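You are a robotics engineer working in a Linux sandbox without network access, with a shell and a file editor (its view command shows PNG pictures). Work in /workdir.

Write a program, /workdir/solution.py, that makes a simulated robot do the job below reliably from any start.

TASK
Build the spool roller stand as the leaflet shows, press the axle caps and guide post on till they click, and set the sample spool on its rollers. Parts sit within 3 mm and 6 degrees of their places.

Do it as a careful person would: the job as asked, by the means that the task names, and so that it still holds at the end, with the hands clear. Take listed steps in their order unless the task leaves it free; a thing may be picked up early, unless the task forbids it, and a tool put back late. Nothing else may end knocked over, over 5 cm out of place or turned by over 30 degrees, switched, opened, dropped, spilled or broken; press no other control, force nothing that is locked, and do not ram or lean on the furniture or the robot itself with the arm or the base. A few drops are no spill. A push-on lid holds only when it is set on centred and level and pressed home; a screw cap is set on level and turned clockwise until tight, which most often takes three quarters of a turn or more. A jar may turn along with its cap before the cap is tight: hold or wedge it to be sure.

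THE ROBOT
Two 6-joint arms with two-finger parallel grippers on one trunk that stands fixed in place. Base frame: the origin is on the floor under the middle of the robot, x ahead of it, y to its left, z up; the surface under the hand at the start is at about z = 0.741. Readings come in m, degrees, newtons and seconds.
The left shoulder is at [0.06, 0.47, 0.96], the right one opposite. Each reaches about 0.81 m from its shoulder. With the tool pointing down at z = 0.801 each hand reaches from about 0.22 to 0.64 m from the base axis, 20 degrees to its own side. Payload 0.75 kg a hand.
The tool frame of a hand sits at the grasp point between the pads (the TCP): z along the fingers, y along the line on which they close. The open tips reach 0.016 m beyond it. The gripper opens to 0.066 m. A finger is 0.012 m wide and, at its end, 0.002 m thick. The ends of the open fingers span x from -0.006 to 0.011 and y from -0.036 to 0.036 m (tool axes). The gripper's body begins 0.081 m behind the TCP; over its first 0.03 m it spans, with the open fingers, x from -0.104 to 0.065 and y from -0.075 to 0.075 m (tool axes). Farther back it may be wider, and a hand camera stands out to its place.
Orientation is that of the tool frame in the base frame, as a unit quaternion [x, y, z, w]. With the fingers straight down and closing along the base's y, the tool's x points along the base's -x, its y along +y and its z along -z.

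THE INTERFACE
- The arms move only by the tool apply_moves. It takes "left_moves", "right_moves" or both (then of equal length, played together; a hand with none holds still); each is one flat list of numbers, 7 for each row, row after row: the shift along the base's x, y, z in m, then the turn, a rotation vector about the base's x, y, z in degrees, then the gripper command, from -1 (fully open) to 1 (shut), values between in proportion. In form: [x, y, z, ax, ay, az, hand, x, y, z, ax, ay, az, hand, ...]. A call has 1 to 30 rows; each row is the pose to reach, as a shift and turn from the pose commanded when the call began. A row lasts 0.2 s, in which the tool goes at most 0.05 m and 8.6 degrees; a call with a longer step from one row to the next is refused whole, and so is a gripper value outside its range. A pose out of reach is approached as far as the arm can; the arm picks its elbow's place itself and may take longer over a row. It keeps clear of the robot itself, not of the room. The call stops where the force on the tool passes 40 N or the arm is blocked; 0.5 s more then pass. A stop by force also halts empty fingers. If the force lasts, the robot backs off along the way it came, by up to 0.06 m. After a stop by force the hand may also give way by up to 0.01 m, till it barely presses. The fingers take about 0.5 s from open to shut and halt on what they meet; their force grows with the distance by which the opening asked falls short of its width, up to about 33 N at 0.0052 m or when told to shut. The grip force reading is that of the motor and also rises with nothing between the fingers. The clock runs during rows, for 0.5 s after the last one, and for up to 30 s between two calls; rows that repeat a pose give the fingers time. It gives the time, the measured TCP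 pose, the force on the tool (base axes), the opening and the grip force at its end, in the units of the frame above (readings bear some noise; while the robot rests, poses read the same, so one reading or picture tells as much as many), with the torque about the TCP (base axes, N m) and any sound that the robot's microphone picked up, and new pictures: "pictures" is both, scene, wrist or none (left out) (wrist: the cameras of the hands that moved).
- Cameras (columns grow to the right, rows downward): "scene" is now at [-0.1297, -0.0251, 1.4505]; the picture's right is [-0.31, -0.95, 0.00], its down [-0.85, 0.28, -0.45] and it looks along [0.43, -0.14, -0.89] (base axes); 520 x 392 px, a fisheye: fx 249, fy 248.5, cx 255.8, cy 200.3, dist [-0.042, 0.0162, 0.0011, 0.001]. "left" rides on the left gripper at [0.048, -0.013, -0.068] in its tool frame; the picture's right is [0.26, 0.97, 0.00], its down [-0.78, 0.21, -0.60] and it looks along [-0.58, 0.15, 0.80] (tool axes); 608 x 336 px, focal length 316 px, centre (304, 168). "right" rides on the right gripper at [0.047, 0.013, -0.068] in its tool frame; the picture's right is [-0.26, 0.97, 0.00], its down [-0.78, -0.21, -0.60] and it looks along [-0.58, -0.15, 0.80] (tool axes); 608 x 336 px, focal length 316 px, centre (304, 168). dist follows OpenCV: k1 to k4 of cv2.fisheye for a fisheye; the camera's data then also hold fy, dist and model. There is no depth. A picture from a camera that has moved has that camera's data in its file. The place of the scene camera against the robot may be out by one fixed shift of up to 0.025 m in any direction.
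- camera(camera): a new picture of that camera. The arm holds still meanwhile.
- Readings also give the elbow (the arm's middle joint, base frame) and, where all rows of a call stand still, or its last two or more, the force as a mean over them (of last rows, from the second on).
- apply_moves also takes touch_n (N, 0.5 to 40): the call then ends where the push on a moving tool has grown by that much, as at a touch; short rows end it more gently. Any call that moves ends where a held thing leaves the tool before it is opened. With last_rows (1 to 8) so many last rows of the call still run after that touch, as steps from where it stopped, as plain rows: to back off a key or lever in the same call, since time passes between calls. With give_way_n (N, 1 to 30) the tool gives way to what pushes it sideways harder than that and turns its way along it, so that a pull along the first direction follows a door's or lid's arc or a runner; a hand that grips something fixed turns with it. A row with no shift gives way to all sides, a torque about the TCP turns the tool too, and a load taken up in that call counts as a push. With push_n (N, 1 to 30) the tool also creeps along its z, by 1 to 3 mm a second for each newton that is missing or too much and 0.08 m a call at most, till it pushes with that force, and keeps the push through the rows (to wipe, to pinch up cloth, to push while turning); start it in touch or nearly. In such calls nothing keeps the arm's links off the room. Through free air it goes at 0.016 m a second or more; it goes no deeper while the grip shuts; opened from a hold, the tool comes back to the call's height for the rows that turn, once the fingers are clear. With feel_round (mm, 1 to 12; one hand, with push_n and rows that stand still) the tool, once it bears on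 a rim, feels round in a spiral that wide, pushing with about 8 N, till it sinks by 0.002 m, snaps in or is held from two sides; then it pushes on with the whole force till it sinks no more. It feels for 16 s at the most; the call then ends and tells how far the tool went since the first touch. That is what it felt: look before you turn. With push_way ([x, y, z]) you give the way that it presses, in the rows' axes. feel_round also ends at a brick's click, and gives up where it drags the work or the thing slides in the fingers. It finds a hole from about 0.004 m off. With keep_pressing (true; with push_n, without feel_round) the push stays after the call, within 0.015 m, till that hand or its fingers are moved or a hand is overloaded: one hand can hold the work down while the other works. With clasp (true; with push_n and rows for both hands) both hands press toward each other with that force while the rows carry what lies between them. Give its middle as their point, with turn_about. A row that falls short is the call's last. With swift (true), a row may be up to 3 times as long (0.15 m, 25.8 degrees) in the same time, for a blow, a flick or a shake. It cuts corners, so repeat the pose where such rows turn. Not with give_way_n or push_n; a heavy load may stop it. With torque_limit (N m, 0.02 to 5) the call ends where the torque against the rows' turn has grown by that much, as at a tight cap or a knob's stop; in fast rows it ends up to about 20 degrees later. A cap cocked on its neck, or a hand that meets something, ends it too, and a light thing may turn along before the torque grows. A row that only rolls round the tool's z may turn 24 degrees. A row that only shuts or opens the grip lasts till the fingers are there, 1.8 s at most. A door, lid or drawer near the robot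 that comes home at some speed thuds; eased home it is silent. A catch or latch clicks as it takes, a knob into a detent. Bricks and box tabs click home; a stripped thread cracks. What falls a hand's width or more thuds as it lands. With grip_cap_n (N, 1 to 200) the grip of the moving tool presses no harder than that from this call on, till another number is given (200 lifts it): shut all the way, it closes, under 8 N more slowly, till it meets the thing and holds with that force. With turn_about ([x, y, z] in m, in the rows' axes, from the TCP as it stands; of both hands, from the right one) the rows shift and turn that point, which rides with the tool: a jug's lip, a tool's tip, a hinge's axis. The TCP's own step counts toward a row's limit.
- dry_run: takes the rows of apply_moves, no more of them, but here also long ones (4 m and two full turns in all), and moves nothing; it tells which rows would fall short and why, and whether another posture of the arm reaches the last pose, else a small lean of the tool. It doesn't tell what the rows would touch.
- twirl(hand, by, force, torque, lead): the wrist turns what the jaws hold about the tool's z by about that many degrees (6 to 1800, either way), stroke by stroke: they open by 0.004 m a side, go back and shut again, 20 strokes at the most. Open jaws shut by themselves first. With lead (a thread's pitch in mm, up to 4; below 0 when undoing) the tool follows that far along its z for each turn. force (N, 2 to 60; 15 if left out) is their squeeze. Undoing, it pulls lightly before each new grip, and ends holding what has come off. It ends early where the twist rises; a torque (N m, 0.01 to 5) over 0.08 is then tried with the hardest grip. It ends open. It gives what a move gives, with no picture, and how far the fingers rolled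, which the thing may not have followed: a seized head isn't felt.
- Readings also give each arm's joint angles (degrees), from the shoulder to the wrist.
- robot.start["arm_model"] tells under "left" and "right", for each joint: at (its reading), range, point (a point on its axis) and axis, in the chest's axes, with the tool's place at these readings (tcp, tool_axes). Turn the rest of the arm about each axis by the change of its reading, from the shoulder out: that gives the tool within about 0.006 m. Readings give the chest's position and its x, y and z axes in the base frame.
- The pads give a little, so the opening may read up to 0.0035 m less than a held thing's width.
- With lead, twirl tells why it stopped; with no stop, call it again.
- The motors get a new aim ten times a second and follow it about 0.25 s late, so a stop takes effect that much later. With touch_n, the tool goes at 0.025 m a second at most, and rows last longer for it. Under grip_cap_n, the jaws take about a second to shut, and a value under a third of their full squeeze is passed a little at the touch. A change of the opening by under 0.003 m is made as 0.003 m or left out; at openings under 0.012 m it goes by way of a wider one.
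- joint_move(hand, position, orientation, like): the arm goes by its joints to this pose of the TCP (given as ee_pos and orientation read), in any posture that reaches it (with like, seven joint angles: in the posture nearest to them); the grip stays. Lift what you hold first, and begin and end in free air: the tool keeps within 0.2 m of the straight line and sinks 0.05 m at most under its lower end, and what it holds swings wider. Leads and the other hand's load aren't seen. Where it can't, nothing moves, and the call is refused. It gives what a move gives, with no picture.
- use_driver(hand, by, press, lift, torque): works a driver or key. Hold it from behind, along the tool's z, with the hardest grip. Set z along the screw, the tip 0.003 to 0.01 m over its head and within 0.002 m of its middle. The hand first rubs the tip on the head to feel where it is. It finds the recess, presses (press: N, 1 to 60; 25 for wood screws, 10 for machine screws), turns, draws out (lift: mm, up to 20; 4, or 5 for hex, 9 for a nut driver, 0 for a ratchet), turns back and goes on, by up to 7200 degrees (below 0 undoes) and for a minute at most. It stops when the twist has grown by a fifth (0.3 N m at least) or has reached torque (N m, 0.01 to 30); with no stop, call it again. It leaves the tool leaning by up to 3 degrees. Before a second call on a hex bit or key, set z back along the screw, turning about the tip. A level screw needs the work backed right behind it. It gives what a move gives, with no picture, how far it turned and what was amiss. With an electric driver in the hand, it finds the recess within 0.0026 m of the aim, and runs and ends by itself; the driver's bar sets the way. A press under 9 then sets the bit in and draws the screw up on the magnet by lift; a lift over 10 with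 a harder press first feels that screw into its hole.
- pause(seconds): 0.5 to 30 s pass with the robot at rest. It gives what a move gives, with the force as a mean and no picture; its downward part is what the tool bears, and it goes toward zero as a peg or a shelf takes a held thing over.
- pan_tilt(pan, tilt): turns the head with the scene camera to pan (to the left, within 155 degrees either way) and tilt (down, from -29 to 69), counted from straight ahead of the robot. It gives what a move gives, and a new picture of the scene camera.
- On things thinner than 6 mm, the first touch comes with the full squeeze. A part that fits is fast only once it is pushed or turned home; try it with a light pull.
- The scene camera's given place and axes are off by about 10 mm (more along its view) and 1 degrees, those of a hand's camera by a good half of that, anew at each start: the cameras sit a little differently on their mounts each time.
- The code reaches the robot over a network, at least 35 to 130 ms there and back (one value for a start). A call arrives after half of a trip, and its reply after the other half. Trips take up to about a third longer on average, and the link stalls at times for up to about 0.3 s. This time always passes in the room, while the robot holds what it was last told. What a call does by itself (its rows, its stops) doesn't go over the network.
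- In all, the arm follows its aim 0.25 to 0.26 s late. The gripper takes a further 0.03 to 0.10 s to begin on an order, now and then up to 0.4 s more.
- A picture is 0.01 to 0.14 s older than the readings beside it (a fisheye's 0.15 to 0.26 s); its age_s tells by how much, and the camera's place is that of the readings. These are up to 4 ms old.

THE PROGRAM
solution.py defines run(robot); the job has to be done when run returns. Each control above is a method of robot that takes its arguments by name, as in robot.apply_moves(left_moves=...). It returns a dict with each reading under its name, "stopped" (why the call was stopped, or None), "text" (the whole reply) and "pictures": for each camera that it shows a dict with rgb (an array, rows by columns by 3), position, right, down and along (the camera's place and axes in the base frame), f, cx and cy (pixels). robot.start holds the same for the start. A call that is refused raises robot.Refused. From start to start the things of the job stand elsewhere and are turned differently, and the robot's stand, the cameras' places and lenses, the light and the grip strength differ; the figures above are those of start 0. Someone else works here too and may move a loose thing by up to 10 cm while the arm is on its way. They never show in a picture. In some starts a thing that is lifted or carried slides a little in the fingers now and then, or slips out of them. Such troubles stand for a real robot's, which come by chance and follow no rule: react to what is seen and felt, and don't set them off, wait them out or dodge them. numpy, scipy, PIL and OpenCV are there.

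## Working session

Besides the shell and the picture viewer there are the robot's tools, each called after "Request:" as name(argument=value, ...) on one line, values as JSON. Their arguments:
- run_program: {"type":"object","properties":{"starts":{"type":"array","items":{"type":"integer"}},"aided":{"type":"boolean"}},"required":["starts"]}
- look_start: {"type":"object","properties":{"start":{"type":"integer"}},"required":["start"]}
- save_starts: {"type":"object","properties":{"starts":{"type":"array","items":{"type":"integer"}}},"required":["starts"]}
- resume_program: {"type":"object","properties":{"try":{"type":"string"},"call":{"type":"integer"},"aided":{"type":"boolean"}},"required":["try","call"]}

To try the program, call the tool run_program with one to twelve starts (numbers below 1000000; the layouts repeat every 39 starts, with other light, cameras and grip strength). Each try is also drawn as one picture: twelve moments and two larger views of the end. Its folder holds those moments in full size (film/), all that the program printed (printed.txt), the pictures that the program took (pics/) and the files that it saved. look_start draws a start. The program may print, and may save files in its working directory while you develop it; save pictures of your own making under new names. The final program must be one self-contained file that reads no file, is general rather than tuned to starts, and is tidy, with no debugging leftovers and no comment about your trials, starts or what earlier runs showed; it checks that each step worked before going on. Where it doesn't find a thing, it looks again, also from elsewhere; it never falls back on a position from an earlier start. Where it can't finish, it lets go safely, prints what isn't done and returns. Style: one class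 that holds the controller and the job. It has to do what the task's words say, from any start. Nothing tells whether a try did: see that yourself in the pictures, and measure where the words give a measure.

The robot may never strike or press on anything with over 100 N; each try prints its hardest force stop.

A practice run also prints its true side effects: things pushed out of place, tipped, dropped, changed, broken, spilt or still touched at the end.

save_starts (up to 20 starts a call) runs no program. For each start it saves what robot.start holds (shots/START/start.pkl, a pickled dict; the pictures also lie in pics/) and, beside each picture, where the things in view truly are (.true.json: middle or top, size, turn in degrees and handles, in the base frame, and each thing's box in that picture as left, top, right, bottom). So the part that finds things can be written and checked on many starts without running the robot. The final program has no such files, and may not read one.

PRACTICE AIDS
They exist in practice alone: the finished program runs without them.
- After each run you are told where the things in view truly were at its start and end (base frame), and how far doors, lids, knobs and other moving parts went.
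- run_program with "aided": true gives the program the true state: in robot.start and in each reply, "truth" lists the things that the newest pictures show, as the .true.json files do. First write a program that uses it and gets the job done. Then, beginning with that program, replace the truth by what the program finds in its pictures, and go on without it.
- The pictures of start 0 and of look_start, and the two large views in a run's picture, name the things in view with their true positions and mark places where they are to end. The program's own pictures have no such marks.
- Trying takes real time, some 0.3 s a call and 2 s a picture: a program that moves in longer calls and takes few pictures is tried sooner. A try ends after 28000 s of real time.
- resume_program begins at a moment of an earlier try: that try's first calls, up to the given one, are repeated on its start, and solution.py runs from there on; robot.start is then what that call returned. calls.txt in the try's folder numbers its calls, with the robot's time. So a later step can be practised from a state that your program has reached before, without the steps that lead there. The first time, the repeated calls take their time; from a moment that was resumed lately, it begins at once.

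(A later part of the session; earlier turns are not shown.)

View /workdir/v/a.png

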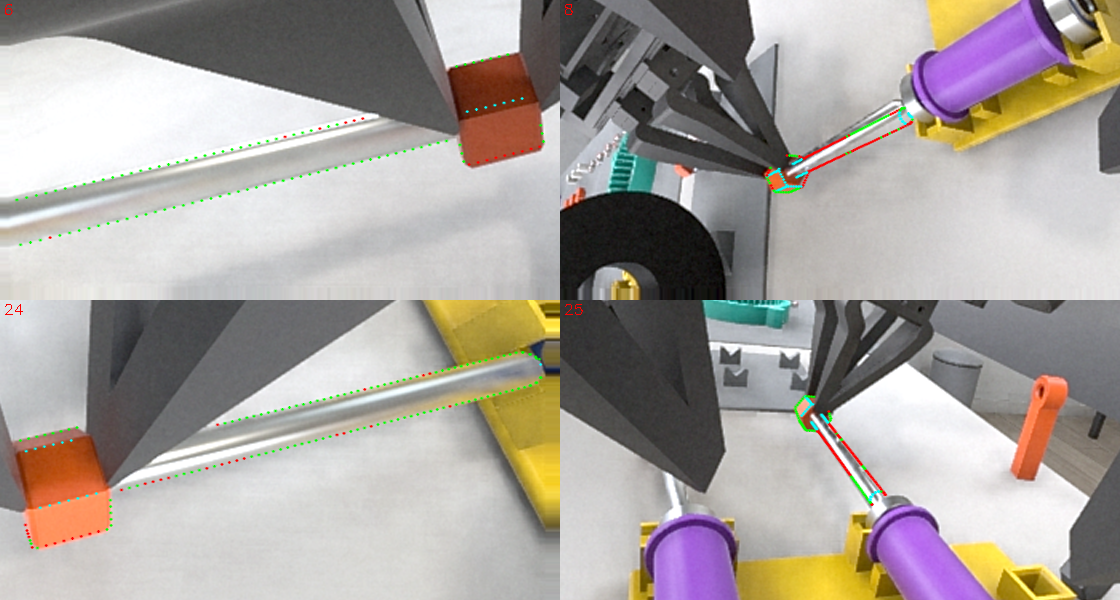

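```bash
cd /workdir && cat src/50_vision.py
```

```text
# ---------------------------------------------------------------- seeing

HUES = {'yellow': (30, 64, 0.5), 'orange': (-8, 26, 0.5), 'purple': (255, 315, 0.35),
        'green': (68, 135, 0.4), 'blue': (195, 240, 0.35)}
PALETTE = ['nothing', *HUES, 'black', 'grey', 'steel', 'unseen']
TINTS = {'yellow': (0.5, 0.5, -1.1), 'orange': (1.0, -0.6, -0.5), 'purple': (0.9, -2.1, 1.1),
         'green': (-0.4, 1.1, -0.8), 'blue': (-1.6, 0.0, 1.5), 'black': (-0.15, -0.2, -0.15)}


def make_view(rgb, camera, focal, centre):
    """A pinhole picture, balanced so that the table is white, with the camera's pose."""
    rgb = rgb.astype(np.float32)
    sample = rgb[::4, ::4].reshape(-1, 3)
    greys = sample[np.ptp(sample, axis=1) <= 0.35 * sample.max(1)]
    white = greys[greys.sum(1) >= np.percentile(greys.sum(1), 70)].mean(0) if len(greys) else 255
    rgb /= white + 1
    return Record(rgb=rgb, camera=camera, focal=focal, centre=np.array(centre), hidden=np.zeros(rgb.shape[:2], bool),
                  grain=np.median(np.abs(np.diff(rgb.mean(2)))))


def has_colour(rgb, colour, strictness=1):
    """Which pixels show one of the parts' colours."""
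    hue, saturation, value = np.moveaxis(cv2.cvtColor(np.maximum(rgb, 0), cv2.COLOR_RGB2HSV), -1, 0)
    if colour == 'black':
        return (value < 0.45) & (saturation * value < 0.08)
    low, high, least = HUES[colour]
    return ((hue - low) % 360 < high - low) & (saturation > least * strictness) & (saturation * value > 0.07)


def project(view, points):
    """Pixels and depths of points."""
    local = apply(inv(view.camera), points)
    return local[..., :2] / np.maximum(local[..., 2:], 2 * MM) * view.focal + view.centre, local[..., 2]


def backproject(view, pixel, height):
    """The point at a height that a pixel shows."""
    ray = view.camera[:3, :3] @ np.r_[(np.asarray(pixel) - view.centre) / view.focal, 1]
    return view.camera[:3, 3] + ray * (height - view.camera[2, 3]) / min(ray[2], -0.05)


def render(view, bodies):
    """A picture of (shape, pose) bodies, later ones in front: for each pixel its number in PALETTE."""
    image = np.zeros(view.hidden.shape, np.uint8)
    for shape, T in bodies:
        solids = [(*project(view, apply(T, corners)), paint) for corners, paint in zip(shape.solids, shape.colours)]
        for pixels, depths, paint in sorted(solids, key=lambda solid: -solid[1].mean()):
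            if depths.mean() > 0:
                outline = cv2.convexHull(np.round(pixels * 8).astype(np.int32))
                cv2.fillConvexPoly(image, outline, PALETTE.index(paint), cv2.LINE_8, 3)
    return image


def placed(group, T):
    return [(shape, T @ offset) for shape, offset in group]


def grown(mask, pixels):
    disc = cv2.getStructuringElement(cv2.MORPH_ELLIPSE, (2 * pixels + 1,) * 2)
    return cv2.dilate(mask.astype(np.uint8), disc) > 0


def unobstructed(view, points, bodies):
    """Which points lie in the picture with neither a finger nor another thing in front."""
    pixels, depths = project(view, points)
    free = (depths > 0.01) & (pixels > 3).all(1) & (pixels < np.array(view.hidden.shape[::-1]) - 4).all(1)
    free[free] = ~view.hidden[tuple(np.round(pixels[free, ::-1]).astype(int).T)]
    eye = view.camera[:3, 3]
    rays = unit(points - eye)
    for shape, T in bodies:
        near = free & (norm(np.cross(rays, T[:3, 3] - eye), axis=1) < shape.radius)
        if near.any():
            free[near] = cast(shape, apply(inv(T), eye), apply(inv(T), points[near])) > 0.99
    return free


def visible_edges(view, shape, T, bodies):
    """The edge points of a shape that a view should show, each with the outward direction in the picture."""
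    eye = apply(inv(T), view.camera[:3, 3])
    sight = unit(eye - shape.points)
    one, other = (shape.faces * sight).sum(2)
    outline = one * other < 0
    crease = (one > 0.15) & (other > 0.15) & ((shape.faces[0] * shape.faces[1]).sum(1) < 0.85)
    index = np.flatnonzero(outline | crease)
    index = index[unobstructed(view, apply(T, shape.points[index]), bodies)]
    index = index[cast(shape, eye, shape.points[index]) > 0.995]
    points = shape.points[index]
    outward = unit(np.cross(sight[index], shape.runs[index]))
    outward *= np.sign((outward * (shape.faces[0] + shape.faces[1] * outline[:, None])[index]).sum(1) + 1e-9)[:, None]
    pixel = outward * norm(points - eye, axis=1)[:, None] / view.focal
    outer = outline[index]
    for apart in 1, 3.5:
        outer[outer] = np.isinf(cast(shape, eye, (points + apart * pixel)[outer]))
    outer = np.where(shape.paint[index] == 'blue', other[index] > 0.35, outer)
    here, onward, beside = project(view, apply(T, [points, points + shape.spacing * shape.runs[index], points + pixel]))[0]
    across = unit((onward - here)[:, ::-1] * [1, -1])
    across *= np.sign((across * (beside - here)).sum(1))[:, None]
    size = np.minimum(norm(onward - here, axis=1) / 2, 1) * (shape.paint[index] != 'unseen')
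    return Record(points=points, across=across, size=size, outer=outer, paint=shape.paint[index])


def find_edges(view, edges, T, reach):
    """Where the picture shows each edge point, within so many pixels across it, and how much that counts."""
    pixels = project(view, apply(T, edges.points))[0]
    if not len(pixels):
        return pixels, np.zeros(0)
    offsets = np.arange(-reach - 2, reach + 2.1, 0.5)
    grid = (pixels[:, None] + edges.across[:, None] * offsets[:, None]).astype(np.float32)
    lines = cv2.remap(view.rgb, grid[..., 0], grid[..., 1], cv2.INTER_CUBIC, borderMode=cv2.BORDER_REPLICATE)
    drops = lines[:, 2:-4] - lines[:, 4:-2]
    strength = np.abs(drops.mean(2))
    worth = np.where(edges.outer, 1.0, 0.3 * (reach < 3.5)) * edges.size
    for colour in TINTS.keys() & set(edges.paint):
        own = (edges.paint == colour) & edges.outer
        if own.any():
            inside = has_colour(lines[own], colour, 0.6)[:, :-6] | (colour == 'black')
            strength[own] = (drops[own] @ np.float32(TINTS[colour])) * inside
    strength *= cv2.remap(np.uint8(~view.hidden), grid[:, 3:-3, 0], grid[:, 3:-3, 1], cv2.INTER_NEAREST)
    before, here, after = strength[:, :-2], strength[:, 1:-1], strength[:, 2:]
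    offsets = offsets[4:-4]
    peaks = here * (here >= before) * (here >= after)
    best = np.arange(len(peaks)), np.argmax(peaks * np.exp(-0.5 * (offsets / reach) ** 2), axis=1)
    between = (before - after)[best] / ((before - 2 * here + after)[best] - 1e-9)
    found = pixels + edges.across * (offsets[best[1]] + 0.25 * np.clip(between, -1, 1))[:, None]
    return found, worth * (peaks[best] > max(0.025, 4 * view.grain))


def edge_equations(view, edges, T, found):
    """The misfit of edge points in pixels, and its change with a shift and turn of the shape."""
    points = apply(T, edges.points)
    pixels, depths = project(view, points)
    slope = np.c_[edges.across * view.focal, -(edges.across * (pixels - view.centre)).sum(1)] / depths[:, None]
    slope = slope @ view.camera[:3, :3].T
    return ((pixels - found) * edges.across).sum(1), np.c_[slope, np.cross(points - T[:3, 3], slope)]


def fit(sights, guess, prior, reaches):
    """Fits one pose to sights: a view, the group of bodies that it shows, and others that may be in the way."""
    T = guess
    for reach in reaches:
        matches = []
        for view, group, others in sights:
            for number, (shape, offset) in enumerate(group):
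                edges = visible_edges(view, shape, T @ offset, [*others, *placed(group[:number] + group[number + 1:], T)])
                edges.points = apply(offset, edges.points)
                matches.append((view, edges, *find_edges(view, edges, T, reach)))
        worth = np.concatenate([match[3] for match in matches])
        for _ in range(4):
            misfit, rows = map(np.concatenate, zip(*[edge_equations(v, e, T, found) for v, e, found, _ in matches]))
            weights = worth / (1 + (4 * misfit / reach) ** 2) / (reach / 2) ** 2
            information = rows.T @ (rows * weights[:, None])
            T = moved(T, -np.linalg.solve(information + prior, rows.T @ (weights * misfit) + prior @ gap(guess, T)))
    counted = np.concatenate([edges.outer * edges.size for _, edges, _, _ in matches])
    agreeing = counted[(worth > 0) & (np.abs(misfit) < 1)].sum()
    return Record(pose=T, information=information, shown=counted.sum(), support=agreeing / max(counted.sum(), 1))


def certainty(spreads, T=np.eye(4), axes=None):
    """The inverse covariance of pose T from three spreads in millimetres and three in degrees.

    They count along the base's axes, or along and about the axes of the given frame.
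    """
    rows = np.eye(6)
    if axes is not None:
        rows[:3, 3:] = np.cross(axes[:3, 3] - T[:3, 3], np.eye(3))
        rows = np.kron(np.eye(2), axes[:3, :3].T) @ rows
    rows /= (np.array(spreads) * np.repeat([MM, DEG], 3))[:, None]
    return rows.T @ rows


def search(view, group, poses, reach, seen, painted):
    """Slides each pose over the table by up to so many pixels, till the group's colours best cover the picture's."""
    margin, results = reach + 8, []
    seen = np.pad(seen, margin).astype(np.float32)
    painted = {colour: np.pad(mask, margin) * seen for colour, mask in painted.items()}
    for T in poses:
        image = render(view, placed(group, T))
        x, y, w, h = cv2.boundingRect(image)
        if w < 2:
            continue
        window = np.s_[y:y + h + 2 * margin, x:x + w + 2 * margin]
        both, either = 0, 1
        for colour, mask in painted.items():
            stamp = np.pad(image[y:y + h, x:x + w] == PALETTE.index(colour), 8)
            common, shown, around = (cv2.matchTemplate(a[window], b.astype(np.float32), cv2.TM_CCORR)
                                     for a, b in ((mask, stamp), (seen, stamp), (mask, grown(stamp, 8))))
            both, either = both + common, either + 0.8 * shown + 0.2 * float(stamp.sum()) + around - common
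        _, overlap, _, shift = cv2.minMaxLoc(both / either)
        middle = backproject(view, project(view, T[:3, 3])[0] + shift - reach, T[2, 3])
        results.append(Record(overlap=overlap, pose=pose(middle - T[:3, 3]) @ T))
    return sorted(results, key=lambda result: -result.overlap)


def detect(view, kind, group, rests, table, others):
    """Poses on the table that would explain the patches of a thing's colour in a view, the best first."""
    colours = TINTS.keys() & {paint for shape, _ in group for paint in shape.colours}
    painted = {colour: has_colour(view.rgb, colour) for colour in colours}
    seen = ~view.hidden & ~grown(render(view, others) == PALETTE.index(kind.colour), 4)
    middle = np.vstack([apply(offset, corners) for shape, offset in group
                        for corners, paint in zip(shape.solids, shape.colours) if paint == kind.colour]).mean(0)
    apart = 40 if kind is BEARING_RACK else 3
    count, patches = cv2.connectedComponents(np.uint8(grown(painted[kind.colour] & seen, apart)))
    patches, results = patches * (painted[kind.colour] & seen), []
    for number, rest in product(np.argsort(-np.bincount(patches.ravel(), minlength=count)[1:])[:12] + 1, rests):
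        pixels = np.argwhere(patches == number)[:, ::-1]
        point = backproject(view, pixels.mean(0), table + apply(rest, middle)[2])
        poses = pose(point) @ turns(Z, 36) @ pose(-apply(rest, middle)) @ rest
        areas = [(render(view, placed(group, T)) == PALETTE.index(kind.colour)).sum() for T in poses[::5]]
        if norm(point[:2]) < 0.9 and max(8, 0.25 * min(areas)) < len(pixels) < 2.5 * max(areas):
            found = [result for result in search(view, group, poses, 12 + apart, seen, painted) if result.overlap > 0.4]
            for _ in range(3):
                results += found[:1]
                found = [result for result in found if norm(gap(result.pose, found[0].pose)[3:]) > 45 * DEG]
    return sorted(results, key=lambda result: -result.overlap)


def solve_offsets(arms, sights):
    """The joint offsets under which all sights show one level base; also their certainty, the base and the misfit."""
    first = sights[0]
    base = twist(forward(first.arm.side, first.reading + first.arm.offset) @ first.base)
    guess = np.r_[arms[0].offset, arms[1].offset, base[[0, 1, 2, 5]]]
    prior, state = block_diag(arms[0].sureness, arms[1].sureness, np.zeros((4, 4))), guess.copy()
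    for round_ in range(8):
        base, normal, pull, misfits = pose(state[12:15], Z * state[15]), prior.copy(), prior @ (state - guess), []
        for sight in sights:
            side, columns = sight.arm.side, np.arange(6) + 6 * HANDS.index(sight.arm.side)
            q, rows = sight.reading + state[columns], np.zeros((6, 16))
            error = gap(base, forward(side, q) @ sight.base)
            rows[:, columns], rows[:, 12:] = jacobian(side, q, base[:3, 3]), -np.eye(6)[:, [0, 1, 2, 5]]
            weight = inv(inv(sight.information) + inv(certainty((0.3, 0.3, 0.3, 0.15, 0.15, 0.15))))
            weight /= 1 + (round_ > 2) * error @ weight @ error / 30
            normal, pull = normal + rows.T @ weight @ rows, pull + rows.T @ weight @ error
            misfits.append(norm(error[:2]))
        state -= np.linalg.solve(normal, pull)
    spread = inv(normal)
    return state[:12].reshape(2, 6), [inv(spread[k:k + 6, k:k + 6]) for k in (0, 6)], base, max(misfits)
```

```bash
cd /workdir && cat > tools/frc.py <<'EOF'
exec(open('/workdir/tools/dev.py').read())
d=sorted(glob.glob(f'/workdir/runs/{sys.argv[1]}*'))[-1]; L=pickle.load(open(d+'/log.pkl','rb')); lo,hi,k=map(int,sys.argv[2:5])
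for h in sys.argv[5:]:
    D=[x for x in L['drv'] if lo<=x[0]<=hi and x[1]==h]; T0=forward(h,D[0][5])
    for x in D[::k]:
        T=forward(h,x[5]); print(x[0],h[0],x[7][:3].round(0),np.round(x[10]),(apply(T-T0,FINGERTIPS)/MM).round(1),(gap(T0,T)[3:]/DEG).round(1))
EOF
python3 tools/frc.py 065_start12 265 318 3 right left; python3 tools/frc.py 049_start12 49 135 4 right; python3 tools/ev.py 049_start12 98 150 'PRINT' | cut -c1-70
```

```text
265 r [ 0.  0. -0.] [-4. -5.  0.] [0. 0. 0.] [-0. -0.  0.]
271 r [ 0.  1. -0.] [-3. -7.  2.] [0.6 4.  1.3] [ 0.1 -0.2  0. ]
277 r [ 0.  4. -0.] [ 4.  0. -4.] [0.5 4.  0.5] [ 0.1 -0.2 -0.1]
283 r [ 0.  7. -0.] [ 0. -6.  2.] [0.5 5.1 1.1] [ 0.  -0.2 -0. ]
289 r [ 0. 10. -0.] [  0. -11.   4.] [1.4 5.6 0.6] [ 0.1 -0.3 -0.1]
295 r [ 0. 13. -0.] [  0. -17.   2.] [1.1 5.7 0.4] [ 0.1 -0.2 -0.1]
301 r [ 0. 16. -0.] [ -2. -22.   3.] [0.4 6.9 0.2] [ 0.3 -0.3 -0. ]
307 r [ 0. 18. -0.] [ -5. -28.   2.] [0.1 8.9 0.6] [ 0.3 -0.2  0.1]
313 r [ 0. 21. -0.] [ -1. -24.   4.] [1.  9.4 0.9] [ 0.1 -0.4 -0.1]
266 l [ -0.  -0. -18.] [-3. -1. 14.] [0. 0. 0.] [-0. -0. -0.]
272 l [ -0.  -1. -18.] [ 2.  0. 14.] [-0. -0. -0.] [ 0.  -0.  -0.1]
278 l [ -0.  -2. -18.] [ 2.  2. 14.] [-0.   0.2 -0. ] [ 0.  -0.  -0.1]
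284 l [ -0.  -4. -18.] [ 3.  3. 13.] [-0.   0.3 -0. ] [-0. -0.  0.]
290 l [ -0.  -5. -18.] [ 0.  9. 21.] [0.3 0.4 0.2] [-0.1 -0.   0.1]
296 l [ -0.  -7. -18.] [5. 3. 9.] [0.1 0.8 0.2] [ 0.1 -0.   0. ]
302 l [ -0. -10. -18.] [-3. 15. 22.] [0.2 1.  0. ] [ 0.1 -0.   0. ]
308 l [ -0. -12. -18.] [-3. 20. 24.] [ 0.4  1.2 -0.3] [-0.1  0.  -0. ]
314 l [ -0. -15. -18.] [-2. 18. 16.] [ 0.3  1.4 -0.3] [ 0.2 -0.  -0. ]
51 r [-0.  0.  0.] [-4. -6.  3.] [0. 0. 0.] [0. 0. 0.]
60 r [-0.  2.  0.] [-1. -5.  5.] [0.5 3.6 0.2] [-0.  -0.2 -0.3]
69 r [-0.  6.  0.] [ 5. -1. -5.] [-0.6  4.4  0.1] [ 0.1 -0.   0.1]
79 r [-0.  9.  0.] [ 2. -9.  4.] [-0.2  5.1 -0.5] [ 0.1 -0.2 -0.1]
88 r [-0. 12.  0.] [  1. -13.  -4.] [-1.3  5.5 -0.6] [ 0.1 -0.1 -0.3]
97 r [-0. 15.  0.] [ -4. -25.   4.] [-0.3  9.2  0.2] [ 0.2 -0.1 -0. ]
107 r [-0. 18.  0.] [  0. -20.   4.] [-0.7 13.   0.3] [ 0.4 -0.4 -0.1]
116 r [-0. 16.  0.] [ -1. -20.   4.] [ 0.8 31.8 -0.3] [ 0.3 -0.3 -0.2]
125 r [-0. 16.  0.] [ -6. -25.   5.] [-1.9 49.6  3.3] [ 0.4 -0.6  0.8]
98 F15/25 o85.5 -.1,.5 w12.9 B438,42 |35 0 0 t6 |86 0 0 t0 
105 F17/26 o83.6 1.6,1.1 w12.9 B438,42 |35 0 0 t5 |84 1 0 t0 
112 F16/24 o65.7 -1.1,2.2 w12.9 B438,42 |36 -1 0 t6 |67 -1 1 t1 
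119 F17/26 o62.6 1.0,.2 w12.9 B438,42 |36 -1 0 t5 |-1 0 0 t-2 |63 -0 0
126 F16/25 o45.5 -1.3,3.6 w12.9 B438,42 |36 -1 0 t6 |47 -1 1 t2 
135 F14/29 o32.6 1.8,1 w13.1 B438,42 |35 0 0 t5 |33 0 0 t0 
143 F15/26 o22.3 -.0,2.4 w12.9 B438,42 |35 0 0 t6 |23 1 0 t1 
```

```bash
cd /workdir && cat > tools/resume.py <<'EOF'
# resume.py RUN step [extra.py]: builds a solution.py that carries on from that step
import sys,glob,pickle,os
d=sorted(glob.glob(f'/workdir/runs/{sys.argv[1]}*'))[-1]; L=pickle.load(open(d+'/log.pkl','rb')); k=sys.argv[2]; n,data=L['states'][int(k) if k.isdigit() else k]
last=int(open(d+'/calls.txt').read().split('\n')[-2].split()[0]); n=last-sum(not isinstance(c[2],str) for c in L['calls'][n:])
open('/tmp/res.py','w').write(f'\n\nRESUME = {data!r}\n'+''.join(open(f).read() for f in sys.argv[3:])); os.system('/workdir/build.sh /tmp/res.py'); print(os.path.basename(d),'call',n)
EOF
cat > /tmp/e.py <<'EOF'
exec(open('/workdir/tools/ed.py').read())
sub('''def recheck(self, thing, view, prior=IN_PLACE):
        """Corrects a thing's pose from a fresh view.''','''def recheck(self, thing, views, prior=IN_PLACE):
        """Corrects a thing's pose from fresh views.''')
sub("found = self.match(thing, [view], thing.pose, prior, reaches)","found = self.match(thing, views, thing.pose, prior, reaches)")
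f='/workdir/src/74_handle.py'; s=open(f).read()
s=re.sub(r'recheck\(([\w.]+), (view|self\.look\(arm\))([,)])',r'recheck(\1, [\2]\3',s).replace("recheck(thing, self.view_of(goal[:3, 3], 0.13 + thing.kind.shape.radius),","recheck(thing, [self.view_of(goal[:3, 3], 0.13 + thing.kind.shape.radius)],"); open(f,'w').write(s)
sub("""        if not self.gauge(thing, views, certainty((1.5, 0.5, 1.5, 2, 5, 1.5), thing.pose, arm.pose @ pose(FINGERTIPS))):
""","""        prior = certainty((1.5, 0.5, 1.5, 2, 5, 1.5), thing.pose, arm.pose @ pose(FINGERTIPS))
        if not (self.recheck(thing, views, prior) or self.gauge(thing, views, prior)):
""")
sub("""                              0.16 + step.kind.shape.radius, tool[:3, 1],
""","""                              0.16 + step.kind.shape.radius, np.cross(way, sight),
""")
sub("""        second = self.view_of(apply(arm.load.pose, step.nose) - self.base.pose[:3, :3] @ step.way * RUN_UP,""","""        way, sight = self.base.pose[:3, :3] @ step.way, tool[:3, :3] @ (FINGERTIPS - arm.mount[:3, 3])
        second = self.view_of(apply(arm.load.pose, step.nose) - way * RUN_UP,""")
fsub('/workdir/tools/hook.py',"            if n == 'mount': STATES","            if n == 'press_home': STATES.setdefault(f'p{a[0]}', (len(CALLS), snap(s)))\n            if n == 'mount': STATES")
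EOF
python3 /tmp/e.py; cat > tools/x14.py <<'EOF'
def feed(self, arm, goal, way, limit, helper=None):
    def miss():
        given = apply(helper.pose - forward(helper.side, helper.stay), FINGERTIPS) * [1, 1, 0]
        return apply(arm.pose - goal, HUB) - given
    HUB = apply(inv(arm.pose) @ arm.load.pose, X * .049); y = STEPS[self.done].seat[1, 3] / MM
    force, stride, trim, k, tw = 0, MM, np.zeros(3), 0, 0
    while k < 70 and miss() @ way > 0 and norm(np.cross(miss(), way)) < 8 * MM:
        before = miss(); k += 1
        self.brace(helper, way * force); arm.push = wrench(-way * force)
        G = goal @ pose(HUB, Y * DEG * 8 * np.sin(tw * np.pi / 2)) @ pose(-HUB)
        self.drive(arm, inverse(arm.side, pose(apply(arm.pose - goal, HUB) - before + way * (before @ way - stride) + trim) @ G), free=False)
        gain = (before - miss()) @ way
        if k % 4 == 0 and k > 10: self.look(helper); print(round(force), tw, (self.base.pose[:3, :3].T @ miss() / MM).round(1), rel(self, y))
        trim = np.clip(trim - 0.3 * (miss() - way * (miss() @ way)), -2 * MM, 2 * MM)
        lag = stride - gain + 1.5 * MM * (gain < 2.5 * MM)
        force = np.clip(force + min(lag / softness(arm.side, arm.q, way), 2) + 0.3 * (gain < MM), 0, 23)
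        tw += force > 22.5
        stride = np.clip(gain, 0.5 * MM, 4 * MM)
    raise RuntimeError('end')
Builder.feed = feed
m0 = Builder.mount
def mount(self, n): self.parts[6].pose = self.base.pose @ at(96, 63, 17); m0(self, n)
Builder.mount = mount
EOF
python3 tools/resume.py 065_start12 7 tools/xr.py tools/x14.py
```

```text
065_start12 call 556
```

Request:
resume_program(try="065_start12", call=556, aided=true)

```text
start 12: the program ran to its end; ended at 1075 s after 169 calls; force stops 0; side effects: rs base is still touched; rs axle is still touched; picture: runs/066_start12/film.png
truly, at the start (base frame, m): roller stand base middle [0.444, -0.046, 0.757], turned -107.0 degrees; blue bearing middle [0.413, 0.212, 0.764], turned -160.0 degrees; blue bearing middle [0.438, 0.145, 0.764], turned -160.0 degrees; blue bearing middle [0.474, 0.235, 0.764], turned -160.0 degrees; blue bearing middle [0.499, 0.167, 0.764], turned -160.0 degrees; flanged roller middle [0.552, 0.225, 0.766], turned -160.0 degrees; flanged roller middle [0.618, 0.249, 0.766], turned -160.0 degrees; steel axle middle [0.392, -0.245, 0.762], turned -6.0 degrees; steel axle middle [0.445, -0.249, 0.762], turned -6.0 degrees; small sample spool middle [0.553, -0.254, 0.818], turned -4.0 degrees; filament guide post middle [0.284, -0.068, 0.778], turned -107.0 degrees; bearing rack middle [0.524, 0.215, 0.755], turned -70.0 degrees; axle rack middle [0.5, -0.25, 0.754], turned -94.0 degrees; planet gear middle [0.507, -0.426, 0.757], turned -86.0 degrees
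truly, at the end (base frame, m): roller stand base middle [0.438, 0.047, 0.757], turned -90.0 degrees; blue bearing middle [0.498, 0.083, 0.768], turned -3.0 degrees; blue bearing middle [0.419, 0.084, 0.768], turned -13.0 degrees; blue bearing middle [0.418, 0.013, 0.771], turned -19.0 degrees; flanged roller middle [0.498, 0.047, 0.768], turned -5.0 degrees; flanged roller middle [0.418, 0.049, 0.769], turned -53.0 degrees; steel axle middle [0.418, 0.03, 0.77], turned 170.0 degrees; small sample spool middle [0.553, -0.254, 0.818], turned -4.0 degrees; black axle cap middle [0.333, 0.035, 0.753], turned 94.0 degrees; filament guide post middle [0.284, -0.068, 0.778], turned -107.0 degrees; bearing rack middle [0.521, 0.214, 0.755], turned -70.0 degrees; axle rack middle [0.5, -0.25, 0.754], turned -94.0 degrees; roller stand leaflet middle [0.786, -0.037, 0.877], turned -97.0 degrees; planet gear middle [0.507, -0.426, 0.757], turned -86.0 degrees
10 0 [72.6 -0.3  0.2] B438,44 |35 -1 1 t-7 |89 -1 1 t0
14 0 [72.5  0.1  0.4] B438,44 |35 -1 1 t-7 |89 -1 1 t0
17 0 [69.9  0.6  0.7] B438,45 |35 -1 1 t-8 |87 -1 1 t0
21 0 [69.7  0.6  0.4] B438,45 |35 -0 1 t-7 |86 -1 1 t0
17 1 [48.9  1.1 -0.4] B438,45 |35 -0 1 t-6 |-1 -0 0 t-2 |66 -0 1 t0
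22 1 [47.9  0.1  0.2] B438,46 |36 -0 1 t-6 |-1 -0 -1 t-2 |66 -1 1 t0
19 2 [26.2  1.2  0.9] B438,46 |35 -0 1 t-7 |43 -0 1 t1
22 2 [18.1 -0.6  2.2] B438,46 |35 -0 1 t-8 |35 -1 1 t2
20 2 [1.4 0.6 1.3] B438,47 |35 -0 1 t-7 |20 -0 1 t1
23 4 [0.2 0.5 3.5] B438,47 |-37 -0 0 t-3 |34 -0 3 t-8 |-2 -0 1 t-2 |18 -0 2 t2
EXC RuntimeError('end') ['build:1502', 'mount:1543', 'mount:1439', 'insert:1418', 'feed:1540']
166 calls 15 pics 1074.9 s; real 269
```

```bash
cd /workdir && cat > /tmp/e.py <<'EOF'
exec(open('/workdir/tools/ed.py').read())
fn('feed','''
    def feed(self, arm, goals, way, limit, helper=None):
        """Pushes the hand in against a way out, toward a pose or till a snap; returns how far it stays short.

        The soft arm would swerve if it were just sent beyond what stops it. So what a stride falls
        short by is turned into a push straight along the way, up to a limit in newtons. Each time
        that the hand is stuck at the limit, it changes over to the next of the goals.
        """
        def miss():
            given = apply(helper.pose - forward(helper.side, helper.stay), FINGERTIPS) * [1, 1, 0] if helper else 0
            return apply(arm.pose - goals[0], FINGERTIPS) - given

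        force, stride, trim, snaps = 0, MM, np.zeros(3), self.snaps
        while miss() @ way > 0 and self.snaps == snaps and norm(np.cross(miss(), way)) < 8 * MM:
            if force >= limit:
                if len(goals) == 1 or miss() @ way < 3 * MM:
                    break
                goals = goals[1:]
            before = miss()
            if helper:
                self.brace(helper, way * force)
            arm.push = wrench(-way * force)
            shift = apply(arm.pose - goals[0], FINGERTIPS) - before + way * (before @ way - stride) + trim
            self.drive(arm, inverse(arm.side, pose(shift) @ goals[0]), free=False)
            gain = (before - miss()) @ way
            print('dbg feed', round(force), len(goals), (self.base.pose[:3, :3].T @ miss() / MM).round(1))
            trim = np.clip(trim - 0.3 * (miss() - way * (miss() @ way)), -3 * MM, 3 * MM)
            lag = stride - gain + 1.5 * MM * (gain < 2.5 * MM)
            force = np.clip(force + min(lag / softness(arm.side, arm.q, way), 2) + 0.5 * (gain < MM), 0, limit)
            stride = np.clip(gain, 0.5 * MM, 4 * MM)
        return miss() @ way
''')
sub("""        way, trim, push, stalls = end[:3, 0], np.zeros(3), 0, 0
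        while self.snaps == snaps and stalls""","""        way, trim, push, clamp, stalls = end[:3, 0], np.zeros(3), 0, 0, 0
        while (self.snaps == snaps or clamp < 12) and stalls""")
sub("def press_home(self, number):","def press_home(self, number, out):")
sub("which sits loosely in its place, all","which stands so far out of its seat, all")
sub("""        tool = self.base.pose @ grip.tool
        self.approach(arm, tool)
        if step.kind is POST:
            self.feed(arm, pose(-Z * 12 * MM) @ tool, Z, 32)
        else:
            self.squeeze(arm, grip, helper, plan.backing.strength if helper else 0)
        self.release(arm, grip.opening and min(OPEN, arm.width / MM + 7))
        if helper:
            self.release(helper, plan.backing.grip.opening)
""","""        if step.kind is POST:
            self.approach(arm, self.base.pose @ pose(Z * out) @ grip.tool)
            self.feed(arm, [self.base.pose @ at(z=-12) @ grip.tool], Z, 32)
        else:
            self.approach(arm, self.base.pose @ grip.at_span(min(43.5 + out / MM, 62.5)))
            self.squeeze(arm, grip, helper, plan.backing.strength if helper else 0)
        self.release(arm)
        if helper:
            self.release(helper)
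""")
fn('release','''
    def release(self, arm):
        """Lets go of whatever the fingers hold or bear on, and draws them back."""
        self.ease_off()
        arm.load = None
        if arm.width > 2 * MM:
            self.set_fingers(arm, min(OPEN, round(arm.width / MM + 9)))
        self.glide(arm, arm.pose @ BACK_OFF, stride=16 * MM)
        arm.engaged = False
''')
sub("            self.release(arm, grip.opening)\n            raise","            self.release(arm)\n            raise")
sub('''from just behind a tool pose."""
''','''from just behind a tool pose."""
        arm.engaged = True
''')
sub("opening=OPEN, load=None)","opening=OPEN,\n                load=None, engaged=False)")
fn('pick','''
    def seize(self, thing, target):
        """Takes hold of a thing with a grip that also serves the target station; returns the arm and the pose there."""
        for _ in range(4):
            if thing.lost:
                self.refind(thing)
            plan = choose_grip(self.pick_station(thing), target)
            if not plan:
                break
            arm = self.arms[plan.side]
            self.shift(thing, plan.poses[0])
            self.park(self.other(arm))
            self.set_fingers(arm, plan.grip.opening)
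            self.travel(arm, thing.pose @ plan.grip.tool @ BACK_OFF)
            view = self.look(arm)
            for member in filter(None, (thing.on, thing)):
                if not self.recheck(member, [view]):
                    self.refind(member)
                    break
            else:
                if norm(gap(plan.poses[0], thing.pose)[:3]) < 8 * MM:
                    self.close_on(arm, thing, plan.grip)
                    arm.load, arm.grip, arm.source, thing.on = thing, plan.grip, (thing.pose, thing.on), None
                    return arm, plan.poses[1]
        raise RuntimeError(f'the {thing.kind.name} cannot be gripped')

    def lift(self, arm):
        self.glide(arm, pose(Z * 4 * MM) @ arm.pose, free=False)
        self.glide(arm, pose(LIFT - Z * 4 * MM) @ arm.pose, free=False)
''')
sub('''def inspect(self, arm, grip, views):''','''def inspect(self, arm, views):''')
sub("arm.width < grip.width - 4 * MM:\n            raise RuntimeError(f'the {thing.kind.name} slipped","arm.width < arm.grip.width - 4 * MM:\n            raise RuntimeError(f'the {thing.kind.name} slipped")
fn('move_to_spot','''
    def set_down(self, arm, T, on=None):
        """Puts the load down on the table or on a rack."""
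        thing = arm.load
        self.travel(arm, self.holding_at(arm, pose(LIFT) @ T))
        self.inspect(arm, [self.look(arm)])
        self.glide(arm, self.holding_at(arm, pose(Z * (15 if on else 4) * MM) @ T), within=MM)
        self.glide(arm, self.holding_at(arm, pose(-Z * MM) @ T), stride=6 * MM, free=False)
        self.release(arm)
        self.shift(thing, T)
        thing.on = on

    def move_to_spot(self, thing, T):
        """Sets a thing down elsewhere on the table."""
        arm, goal = self.seize(thing, self.table_station(thing, T))
        self.lift(arm)
        self.set_down(arm, goal)
        self.confirm(thing)

    def confirm(self, thing):
        """Looks whether a thing on the table is where it should be, and else searches for it."""
        if thing.lost or not self.recheck(thing, [self.view_of(thing.pose[:3, 3], 0.13 + thing.kind.shape.radius)], ON_TABLE):
            self.refind(thing)
''')
sub('''        """Measures how the load really lies in the fingers."""''','''        """Measures how the load really lies in the fingers; tells whether the views show it."""''')
sub("""        if not (self.recheck(thing, views, prior) or self.gauge(thing, views, prior)):
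            raise RuntimeError(f'the {thing.kind.name} lies askew in the fingers')
""","""        return bool(self.recheck(thing, views, prior) or self.gauge(thing, views, prior))
""")
sub("def line_up(self, arm, grip, step, seat):","def line_up(self, arm, step, seat):")
sub("""        self.inspect(arm, grip, [own] + [second] * self.tie_to_base(second))
""","""        if not self.inspect(arm, [own] + [second] * self.tie_to_base(second)):
            raise RuntimeError(f'the {step.kind.name} lies askew in the fingers')
""")
fn('insert','''
    def advance(self, arm, step, seat, out, **how):
        """Moves the load till it is so far out of its seat; tells whether it got about there."""
        T = self.base.pose @ pose(step.way * out) @ seat
        self.glide(arm, self.holding_at(arm, T), focus=apply(T, step.nose), **how)
        return (inv(self.base.pose) @ arm.load.pose - seat)[:3, 3] @ step.way < out + 6 * MM

    def offer(self, arm, step, seat):
        """Brings the load's nose exactly before the mouth of its seat."""
        self.advance(arm, step, seat, step.depth + RUN_UP - 2 * MM, within=1.2 * MM)
        self.advance(arm, step, seat, step.depth + 2 * MM, stride=3 * MM, within=0.7 * MM)

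    def slip_in(self, arm, number, seat):
        """Puts a load that needs no force into its seat and lets go; tells whether it went in."""
        step = STEPS[number]
        self.offer(arm, step, seat)
        if all(self.advance(arm, step, seat, out, free=False) for out in np.linspace(step.depth, step.short - MM, 4)[1:]):
            arm.load.on = self.base
            self.release(arm)
            return True
        self.advance(arm, step, seat, step.depth + RUN_UP, stride=4 * MM, free=False)
        return False

    def thread(self, arm, number, seat):
        """Pushes an axle through the near bearing and the roller, and lets go; tells whether it found the bore.

        The other hand holds the base. Where the axle sticks, it is twisted a little to and fro.
        """
        step, known = STEPS[number], self.base.pose
        backing = self.backing(number, known, arm.side)
        if not backing:
            raise RuntimeError('no hand can hold the base')
        helper = self.hold_base(backing)
        self.shift(self.base, known)
        self.recheck(self.base, [self.look(arm)], SLID)
        way, home = self.base.pose[:3, :3] @ step.way, self.base.pose @ seat
        if not arm.load.on:
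            self.offer(arm, step, seat)
            if self.feed(arm, [self.holding_at(arm, pose(way * (step.depth - 5 * MM)) @ home)], way, 5, helper) < 2.5 * MM:
                arm.load.on = self.base
        entered = bool(arm.load.on)
        if entered:
            self.feed(arm, [self.holding_at(arm, pose(way * (step.short - MM)) @ home @ at(turn=X * angle))
                            for angle in (0, 8, 0, -8) * 8], way, backing.strength, helper)
            self.release(arm)
        else:
            self.ease_off()
            self.advance(arm, step, seat, step.depth + RUN_UP, stride=4 * MM, free=False)
        self.release(helper)
        return entered

    def put_in(self, number):
        """Fetches a step's part and brings it into its seat; where it snags, measures anew and tries again."""
        step, thing = STEPS[number], self.parts[number]
        begun = step.holds and thing.on is self.base
        arm, goal = self.seize(thing, self.step_station(number, self.base.pose))
        seat = pose(step.seat[:3, 3], twist(inv(self.base.pose) @ goal)[3:])
        if begun:
            thing.on = self.base
        else:
            self.lift(arm)
        for _ in range(3):
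            if not begun:
                self.line_up(arm, step, seat)
            if (self.thread if step.holds else self.slip_in)(arm, number, seat):
                return
        raise RuntimeError(f'the {step.kind.name} does not go in')
''')
fn('seat_error','''
    def stands_out(self, number):
        """Sees from two sides how far a step's part stands out of its seat. Infinite if it is not in line with it."""
        step, thing, views = STEPS[number], self.parts[number], []
        if thing.on is not self.base:
            return np.inf
        point = apply(thing.pose, -0.6 * step.nose)
        outward = X * np.sign(apply(inv(self.base.pose), point)[0])
        for toward in Y + 0.6 * outward, -Y + 0.6 * outward, outward, 0 * X:
            view = self.view_of(point, 0.15 + step.kind.shape.radius, self.base.pose[:3, :3] @ (Z + 0.8 * toward))
            if not (self.tie_to_base(view) if views else self.recheck(self.base, [view])):
                raise RuntimeError('the base does not show where it should be')
            views.append(view)
            if len(views) > 1 and self.recheck(thing, views[-2:], certainty((2, 2, 2, 4, 4, 4))):
                T = inv(self.base.pose) @ thing.pose
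                offset, askew = apply(T - step.seat, step.nose), norm(np.cross(T[:3, 0], X))
                print('seat', number, len(views), (offset / MM).round(1), round(askew / DEG, 1))
                if norm(np.cross(offset, step.way)) < step.play and askew < 12 * DEG:
                    return offset @ step.way
                thing.on = None
                return np.inf
        thing.on, thing.lost = None, True
        return np.inf
''')
fn('mount','')
sub("presses=presses, holds=holds)","presses=presses, holds=holds, play=(5 if presses else 2.7) * MM)")
sub("pinches((0, -67, 77), Y","pinches((0, -67, 76), Y")
sub("lost=on is None)","lost=on is None, pressed=0, snapped=False)")
fn('stage_base','''
    def stage_base(self):
        """Puts the base where the hands can do all the steps that remain, or else as many of the next ones as can be."""
        spots = (self.best_spot(range(self.done, end)) for end in range(len(STEPS), self.done, -1))
        spot = next((spot for spot in spots if spot is not None), self.base.pose)
        if spot is not self.base.pose:
            self.bring_within_reach(self.base, self.table_station(self.base, spot))
            self.move_to_spot(self.base, spot)

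    def mount(self, number):
        """Looks at how far a step has got and does the next thing that it needs; tells whether it is done."""
        step, thing, out = STEPS[number], self.parts[number], self.stands_out(number)
        if thing.snapped or (out < 2.5 * MM and step.kind not in (CAP, POST)):
            return True
        if out > (step.short + 4.5 * MM if step.holds else step.depth - 4 * MM if step.presses else 0):
            self.put_in(number)
            return False
        snaps = self.snaps
        try:
            if step.kind is CAP and thing.pressed:
                self.press_home(number - 2, 0)
            thing.pressed += 1
            self.press_home(number, out)
        finally:
            thing.snapped = step.kind is not AXLE and self.snaps > snaps
        return False

    def free_hands(self):
        """Gets both hands clear after a mishap. A part that is still carried goes back where it came from."""
        for arm in sorted(self.arms.values(), key=lambda arm: bool(arm.load)):
            thing = arm.load
            if thing and not thing.on:
                if arm.width > arm.grip.width - 4 * MM:
                    self.set_down(arm, *arm.source)
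                else:
                    thing.lost = True
            if arm.engaged:
                self.release(arm)

    def persist(self, action, tries):
        """Repeats an action till it reports success, clearing up after each mishap."""
        trouble = None
        for _ in range(tries):
            try:
                if trouble:
                    self.free_hands()
                    self.confirm(self.base)
                trouble = None
                if action():
                    return
            except (RuntimeError, self.robot.Refused) as error:
                trouble = error
                print('trouble:', self.done, error)
        raise RuntimeError(trouble or 'it does not go home')
''')
fn('build','''
    def build(self):
        self.prepare()
        for self.done in range(self.done, len(STEPS)):
            self.persist(partial(self.mount, self.done), 7)
        for arm in self.arms.values():
            self.park(arm)
''')
fsub('/workdir/tools/hook.py',"    for h in HANDS: b.arms[h].push","    for t in b.things: vars(t).setdefault('pressed', 0); vars(t).setdefault('snapped', False)\n    for h in HANDS: b.arms[h].push")
fsub('/workdir/tools/hook.py',"calibrate_arms pick close_on release mount","calibrate_arms seize close_on release mount free_hands")
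fsub('/workdir/tools/hook.py',"    for h in HANDS: b.arms[h].push = np.zeros(6); vars(b.arms[h]).update({k: v for k, v in vars(fresh[h]).items() if k not in vars(b.arms[h])})\n","    for h in HANDS: b.arms[h].push = np.zeros(6); vars(b.arms[h]).update({k: v for k, v in vars(fresh[h]).items() if k not in vars(b.arms[h])})\n")
EOF
python3 /tmp/e.py; ./build.sh; python3 -m pyflakes solution.py 2>&1 | head
```

```text
python3.13: No module named pyflakes
```

Request:
run_program(starts=[1,2,3,7], aided=true)

```text
start 1: the program ran to its end; ended at 270 s after 136 calls; force stops 0; side effects: none; picture: runs/067_start1/film.png
truly, at the start (base frame, m): roller stand base middle [0.412, 0.032, 0.761], turned -45.0 degrees; blue bearing middle [0.446, 0.337, 0.769], turned 154.0 degrees; blue bearing middle [0.415, 0.272, 0.769], turned 154.0 degrees; blue bearing middle [0.505, 0.308, 0.769], turned 154.0 degrees; blue bearing middle [0.473, 0.244, 0.769], turned 154.0 degrees; flanged roller middle [0.552, 0.245, 0.771], turned 154.0 degrees; flanged roller middle [0.614, 0.214, 0.771], turned 154.0 degrees; steel axle middle [0.378, -0.191, 0.767], turned -10.0 degrees; steel axle middle [0.43, -0.199, 0.767], turned -10.0 degrees; small sample spool middle [0.537, -0.212, 0.823], turned -9.0 degrees; black axle cap middle [0.344, 0.327, 0.757], turned 60.0 degrees; black axle cap middle [0.345, 0.242, 0.757], turned 88.0 degrees; filament guide post middle [0.288, -0.079, 0.782], turned -101.0 degrees; bearing rack middle [0.525, 0.258, 0.759], turned -116.0 degrees; axle rack middle [0.485, -0.204, 0.758], turned -99.0 degrees
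truly, at the end (base frame, m): roller stand base middle [0.412, 0.032, 0.761], turned -45.0 degrees; blue bearing middle [0.446, 0.337, 0.769], turned 154.0 degrees; blue bearing middle [0.415, 0.272, 0.769], turned 154.0 degrees; blue bearing middle [0.505, 0.308, 0.769], turned 154.0 degrees; flanged roller middle [0.552, 0.245, 0.771], turned 154.0 degrees; flanged roller middle [0.614, 0.214, 0.771], turned 154.0 degrees; steel axle middle [0.378, -0.191, 0.767], turned -10.0 degrees; steel axle middle [0.43, -0.199, 0.767], turned -10.0 degrees; small sample spool middle [0.537, -0.212, 0.823], turned -9.0 degrees; black axle cap middle [0.344, 0.327, 0.757], turned 60.0 degrees; black axle cap middle [0.345, 0.242, 0.757], turned 88.0 degrees; filament guide post middle [0.288, -0.079, 0.782], turned -101.0 degrees; ring gear middle [0.408, -0.46, 0.761], turned -94.0 degrees; red bearing middle [0.302, -0.563, 0.752], turned -94.0 degrees; gearbox base middle [0.459, -0.69, 0.786], turned -94.0 degrees; planet gear middle [0.537, -0.44, 0.761], turned -94.0 degrees
EXC RuntimeError('the guide post is nowhere to be seen') ['build:1608', 'prepare:1603', 'survey:1125', 'find:1044']
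136 calls 35 pics 269.5 s; real 160

start 2: the program ran to its end; ended at 1442 s after 971 calls; force stops 0; side effects: none; picture: runs/067_start2/film.png
truly, at the start (base frame, m): roller stand base middle [0.331, -0.004, 0.761], turned -2.0 degrees; blue bearing middle [0.404, 0.276, 0.769], turned 158.0 degrees; blue bearing middle [0.377, 0.209, 0.769], turned 158.0 degrees; blue bearing middle [0.465, 0.252, 0.769], turned 158.0 degrees; blue bearing middle [0.438, 0.185, 0.769], turned 158.0 degrees; flanged roller middle [0.516, 0.192, 0.771], turned 158.0 degrees; flanged roller middle [0.581, 0.166, 0.771], turned 158.0 degrees; steel axle middle [0.394, -0.247, 0.767], turned 9.0 degrees; steel axle middle [0.446, -0.237, 0.767], turned 9.0 degrees; small sample spool middle [0.552, -0.214, 0.823], turned 11.0 degrees; filament guide post middle [0.311, -0.147, 0.782], turned -55.0 degrees; bearing rack middle [0.488, 0.203, 0.759], turned -112.0 degrees; axle rack middle [0.5, -0.224, 0.758], turned -79.0 degrees
truly, at the end (base frame, m): roller stand base middle [0.354, 0.012, 0.761], turned -102.0 degrees; blue bearing middle [0.426, 0.046, 0.777], turned -30.0 degrees; blue bearing middle [0.405, -0.036, 0.773], turned -14.0 degrees; blue bearing middle [0.342, 0.052, 0.773], turned -11.0 degrees; blue bearing middle [0.326, -0.019, 0.773], turned -12.0 degrees; flanged roller middle [0.414, -0.001, 0.774], turned -14.0 degrees; flanged roller middle [0.334, 0.017, 0.772], turned 168.0 degrees; steel axle middle [0.413, -0.003, 0.774], turned -32.0 degrees; steel axle middle [0.447, -0.237, 0.767], turned 8.0 degrees; small sample spool middle [0.552, -0.214, 0.823], turned 11.0 degrees; black axle cap middle [0.274,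 0.22, 0.758], turned 58.0 degrees; filament guide post middle [0.311, -0.147, 0.782], turned -55.0 degrees; bearing rack middle [0.488, 0.206, 0.759], turned -112.0 degrees; axle rack middle [0.5, -0.224, 0.758], turned -79.0 degrees; blue t-shirt middle [0.499, 0.632, 0.771], its own corners (two of the hem, then the upper outer ends) [[0.448, 0.611, 0.752], [0.504, 0.638, 0.751], [0.529, 0.569, 0.75], [0.461, 0.749, 0.75]], the middle of its top edge [0.546, 0.665, 0.751], 22% lying open; planet gear middle [0.486, -0.399, 0.761], turned -86.0 degrees
trouble: 2 there is no free way for the hand
trouble: 6 the axle cannot be gripped
trouble: 6 the axle cannot be gripped
trouble: 6 the axle cannot be gripped
trouble: 6 the axle cannot be gripped
trouble: 6 the axle cannot be gripped
EXC RuntimeError(RuntimeError('the axle cannot be gripped')) ['build:1610', 'persist:1600']
971 calls 109 pics 1441.9 s; real 1380

start 3: the program ran to its end; ended at 1248 s after 758 calls; force stops 0; side effects: none; picture: runs/067_start3/film.png
truly, at the start (base frame, m): roller stand base middle [0.458, -0.034, 0.758], turned 111.0 degrees; blue bearing middle [0.41, 0.224, 0.766], turned -174.0 degrees; blue bearing middle [0.418, 0.153, 0.766], turned -174.0 degrees; blue bearing middle [0.475, 0.232, 0.766], turned -174.0 degrees; blue bearing middle [0.483, 0.16, 0.766], turned -174.0 degrees; flanged roller middle [0.548, 0.204, 0.768], turned -174.0 degrees; flanged roller middle [0.618, 0.211, 0.768], turned -174.0 degrees; steel axle middle [0.423, -0.235, 0.764], turned -14.0 degrees; steel axle middle [0.474, -0.246, 0.764], turned -14.0 degrees; small sample spool middle [0.581, -0.266, 0.82], turned -12.0 degrees; black axle cap middle [0.393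, 0.078, 0.754], turned 119.0 degrees; filament guide post middle [0.309, -0.135, 0.779], turned -121.0 degrees; bearing rack middle [0.518, 0.2, 0.756], turned -84.0 degrees; axle rack middle [0.529, -0.254, 0.755], turned -102.0 degrees
truly, at the end (base frame, m): roller stand base middle [0.38, -0.062, 0.758], turned -105.0 degrees; blue bearing middle [0.447, -0.043, 0.769], turned -15.0 degrees; blue bearing middle [0.428, -0.112, 0.77], turned -15.0 degrees; blue bearing middle [0.473, 0.234, 0.766], turned 22.0 degrees; blue bearing middle [0.351, -0.092, 0.77], turned -15.0 degrees; flanged roller middle [0.546, 0.205, 0.768], turned 6.0 degrees; flanged roller middle [0.616, 0.213, 0.768], turned -174.0 degrees; steel axle middle [0.423, -0.235, 0.764], turned -14.0 degrees; steel axle middle [0.474, -0.246, 0.764], turned -14.0 degrees; small sample spool middle [0.581, -0.266, 0.82], turned -12.0 degrees; black axle cap middle [0.393, 0.078, 0.754], turned 119.0 degrees; black axle cap middle [0.341, 0.014, 0.754], turned 74.0 degrees; filament guide post middle [0.309, -0.135, 0.779], turned -121.0 degrees; ring gear middle [0.414, -0.549, 0.758], turned -91.0 degrees; planet gear middle [0.541, -0.521, 0.758], turned -91.0 degrees; planet gear middle [0.518, -0.446, 0.758], turned -84.0 degrees
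trouble: 3 stopped (left hand): the held thing left the tool; the commanded pose is now the measured one
trouble: 3 the bearing is nowhere to be seen
trouble: 3 the bearing is nowhere to be seen
trouble: 3 the bearing is nowhere to be seen
trouble: 3 the bearing is nowhere to be seen
trouble: 3 the bearing is nowhere to be seen
trouble: 3 the bearing is nowhere to be seen
EXC RuntimeError(RuntimeError('the bearing is nowhere to be seen')) ['build:1610', 'persist:1600']
758 calls 152 pics 1247.8 s; real 1027

start 7: the program ran to its end; ended at 1585 s after 1120 calls; force stops 0; side effects: rs base is still touched; rs axle is still touched; picture: runs/067_start7/film.png
truly, at the start (base frame, m): roller stand base middle [0.568, -0.018, 0.754], turned 13.0 degrees; blue bearing middle [0.368, 0.198, 0.761], turned -179.0 degrees; blue bearing middle [0.369, 0.126, 0.761], turned -179.0 degrees; blue bearing middle [0.433, 0.199, 0.761], turned -179.0 degrees; blue bearing middle [0.434, 0.127, 0.761], turned -179.0 degrees; flanged roller middle [0.503, 0.164, 0.763], turned -179.0 degrees; flanged roller middle [0.573, 0.164, 0.763], turned -179.0 degrees; steel axle middle [0.423, -0.268, 0.759], turned -2.0 degrees; steel axle middle [0.476, -0.268, 0.759], turned -2.0 degrees; small sample spool middle [0.585, -0.266, 0.815], turned 0.0 degrees; filament guide post middle [0.34, -0.236, 0.775], turned -113.0 degrees; bearing rack middle [0.473, 0.163, 0.752], turned -89.0 degrees; axle rack middle [0.531, -0.266, 0.75], turned -90.0 degrees; planet gear middle [0.562, -0.442, 0.754], turned -76.0 degrees; roller stand leaflet middle [0.808, -0.1, 0.874], turned -82.0 degrees; planet gear middle [0.643, -0.448, 0.754], turned -69.0 degrees
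truly, at the end (base frame, m): roller stand base middle [0.355, -0.038, 0.754], turned -105.0 degrees; blue bearing middle [0.422, -0.018, 0.765], turned -15.0 degrees; blue bearing middle [0.344, 0.002, 0.765], turned -16.0 degrees; flanged roller middle [0.413, -0.052, 0.764], turned -15.0 degrees; flanged roller middle [0.335, -0.034, 0.764], turned -16.0 degrees; steel axle middle [0.39, -0.137, 0.767], turned -12.0 degrees; steel axle middle [0.483, -0.266, 0.759], turned -17.0 degrees; small sample spool middle [0.591, -0.264, 0.815], turned -1.0 degrees; filament guide post middle [0.34, -0.236, 0.775], turned -113.0 degrees; bearing rack middle [0.472, 0.165, 0.752], turned -90.0 degrees; axle rack middle [0.538, -0.263, 0.75], turned -91.0 degrees; planet gear middle [0.562, -0.442, 0.754], turned -76.0 degrees; ring gear middle [0.473, -0.558, 0.753], turned -83.0 degrees; roller stand leaflet middle [0.808, -0.1, 0.874], turned -82.0 degrees
trouble: 6 the axle does not go in
trouble: 6 stopped (right hand): the held thing left the tool; the commanded pose is now the measured one
trouble: 6 stopped in row 6 (right hand): the held thing left the tool; the commanded pose is now the measured one
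trouble: 6 the axle is nowhere to be seen
trouble: 6 the axle is nowhere to be seen
trouble: 6 the axle is nowhere to be seen
trouble: 6 stopped (left hand): the arm was blocked; the commanded pose is now the measured one
EXC RuntimeError(RuntimeError('stopped (left hand): the arm was blocked; the commanded pose is now the measured one')) ['build:1610', 'persist:1600']
1120 calls 149 pics 1584.6 s; real 1322
```

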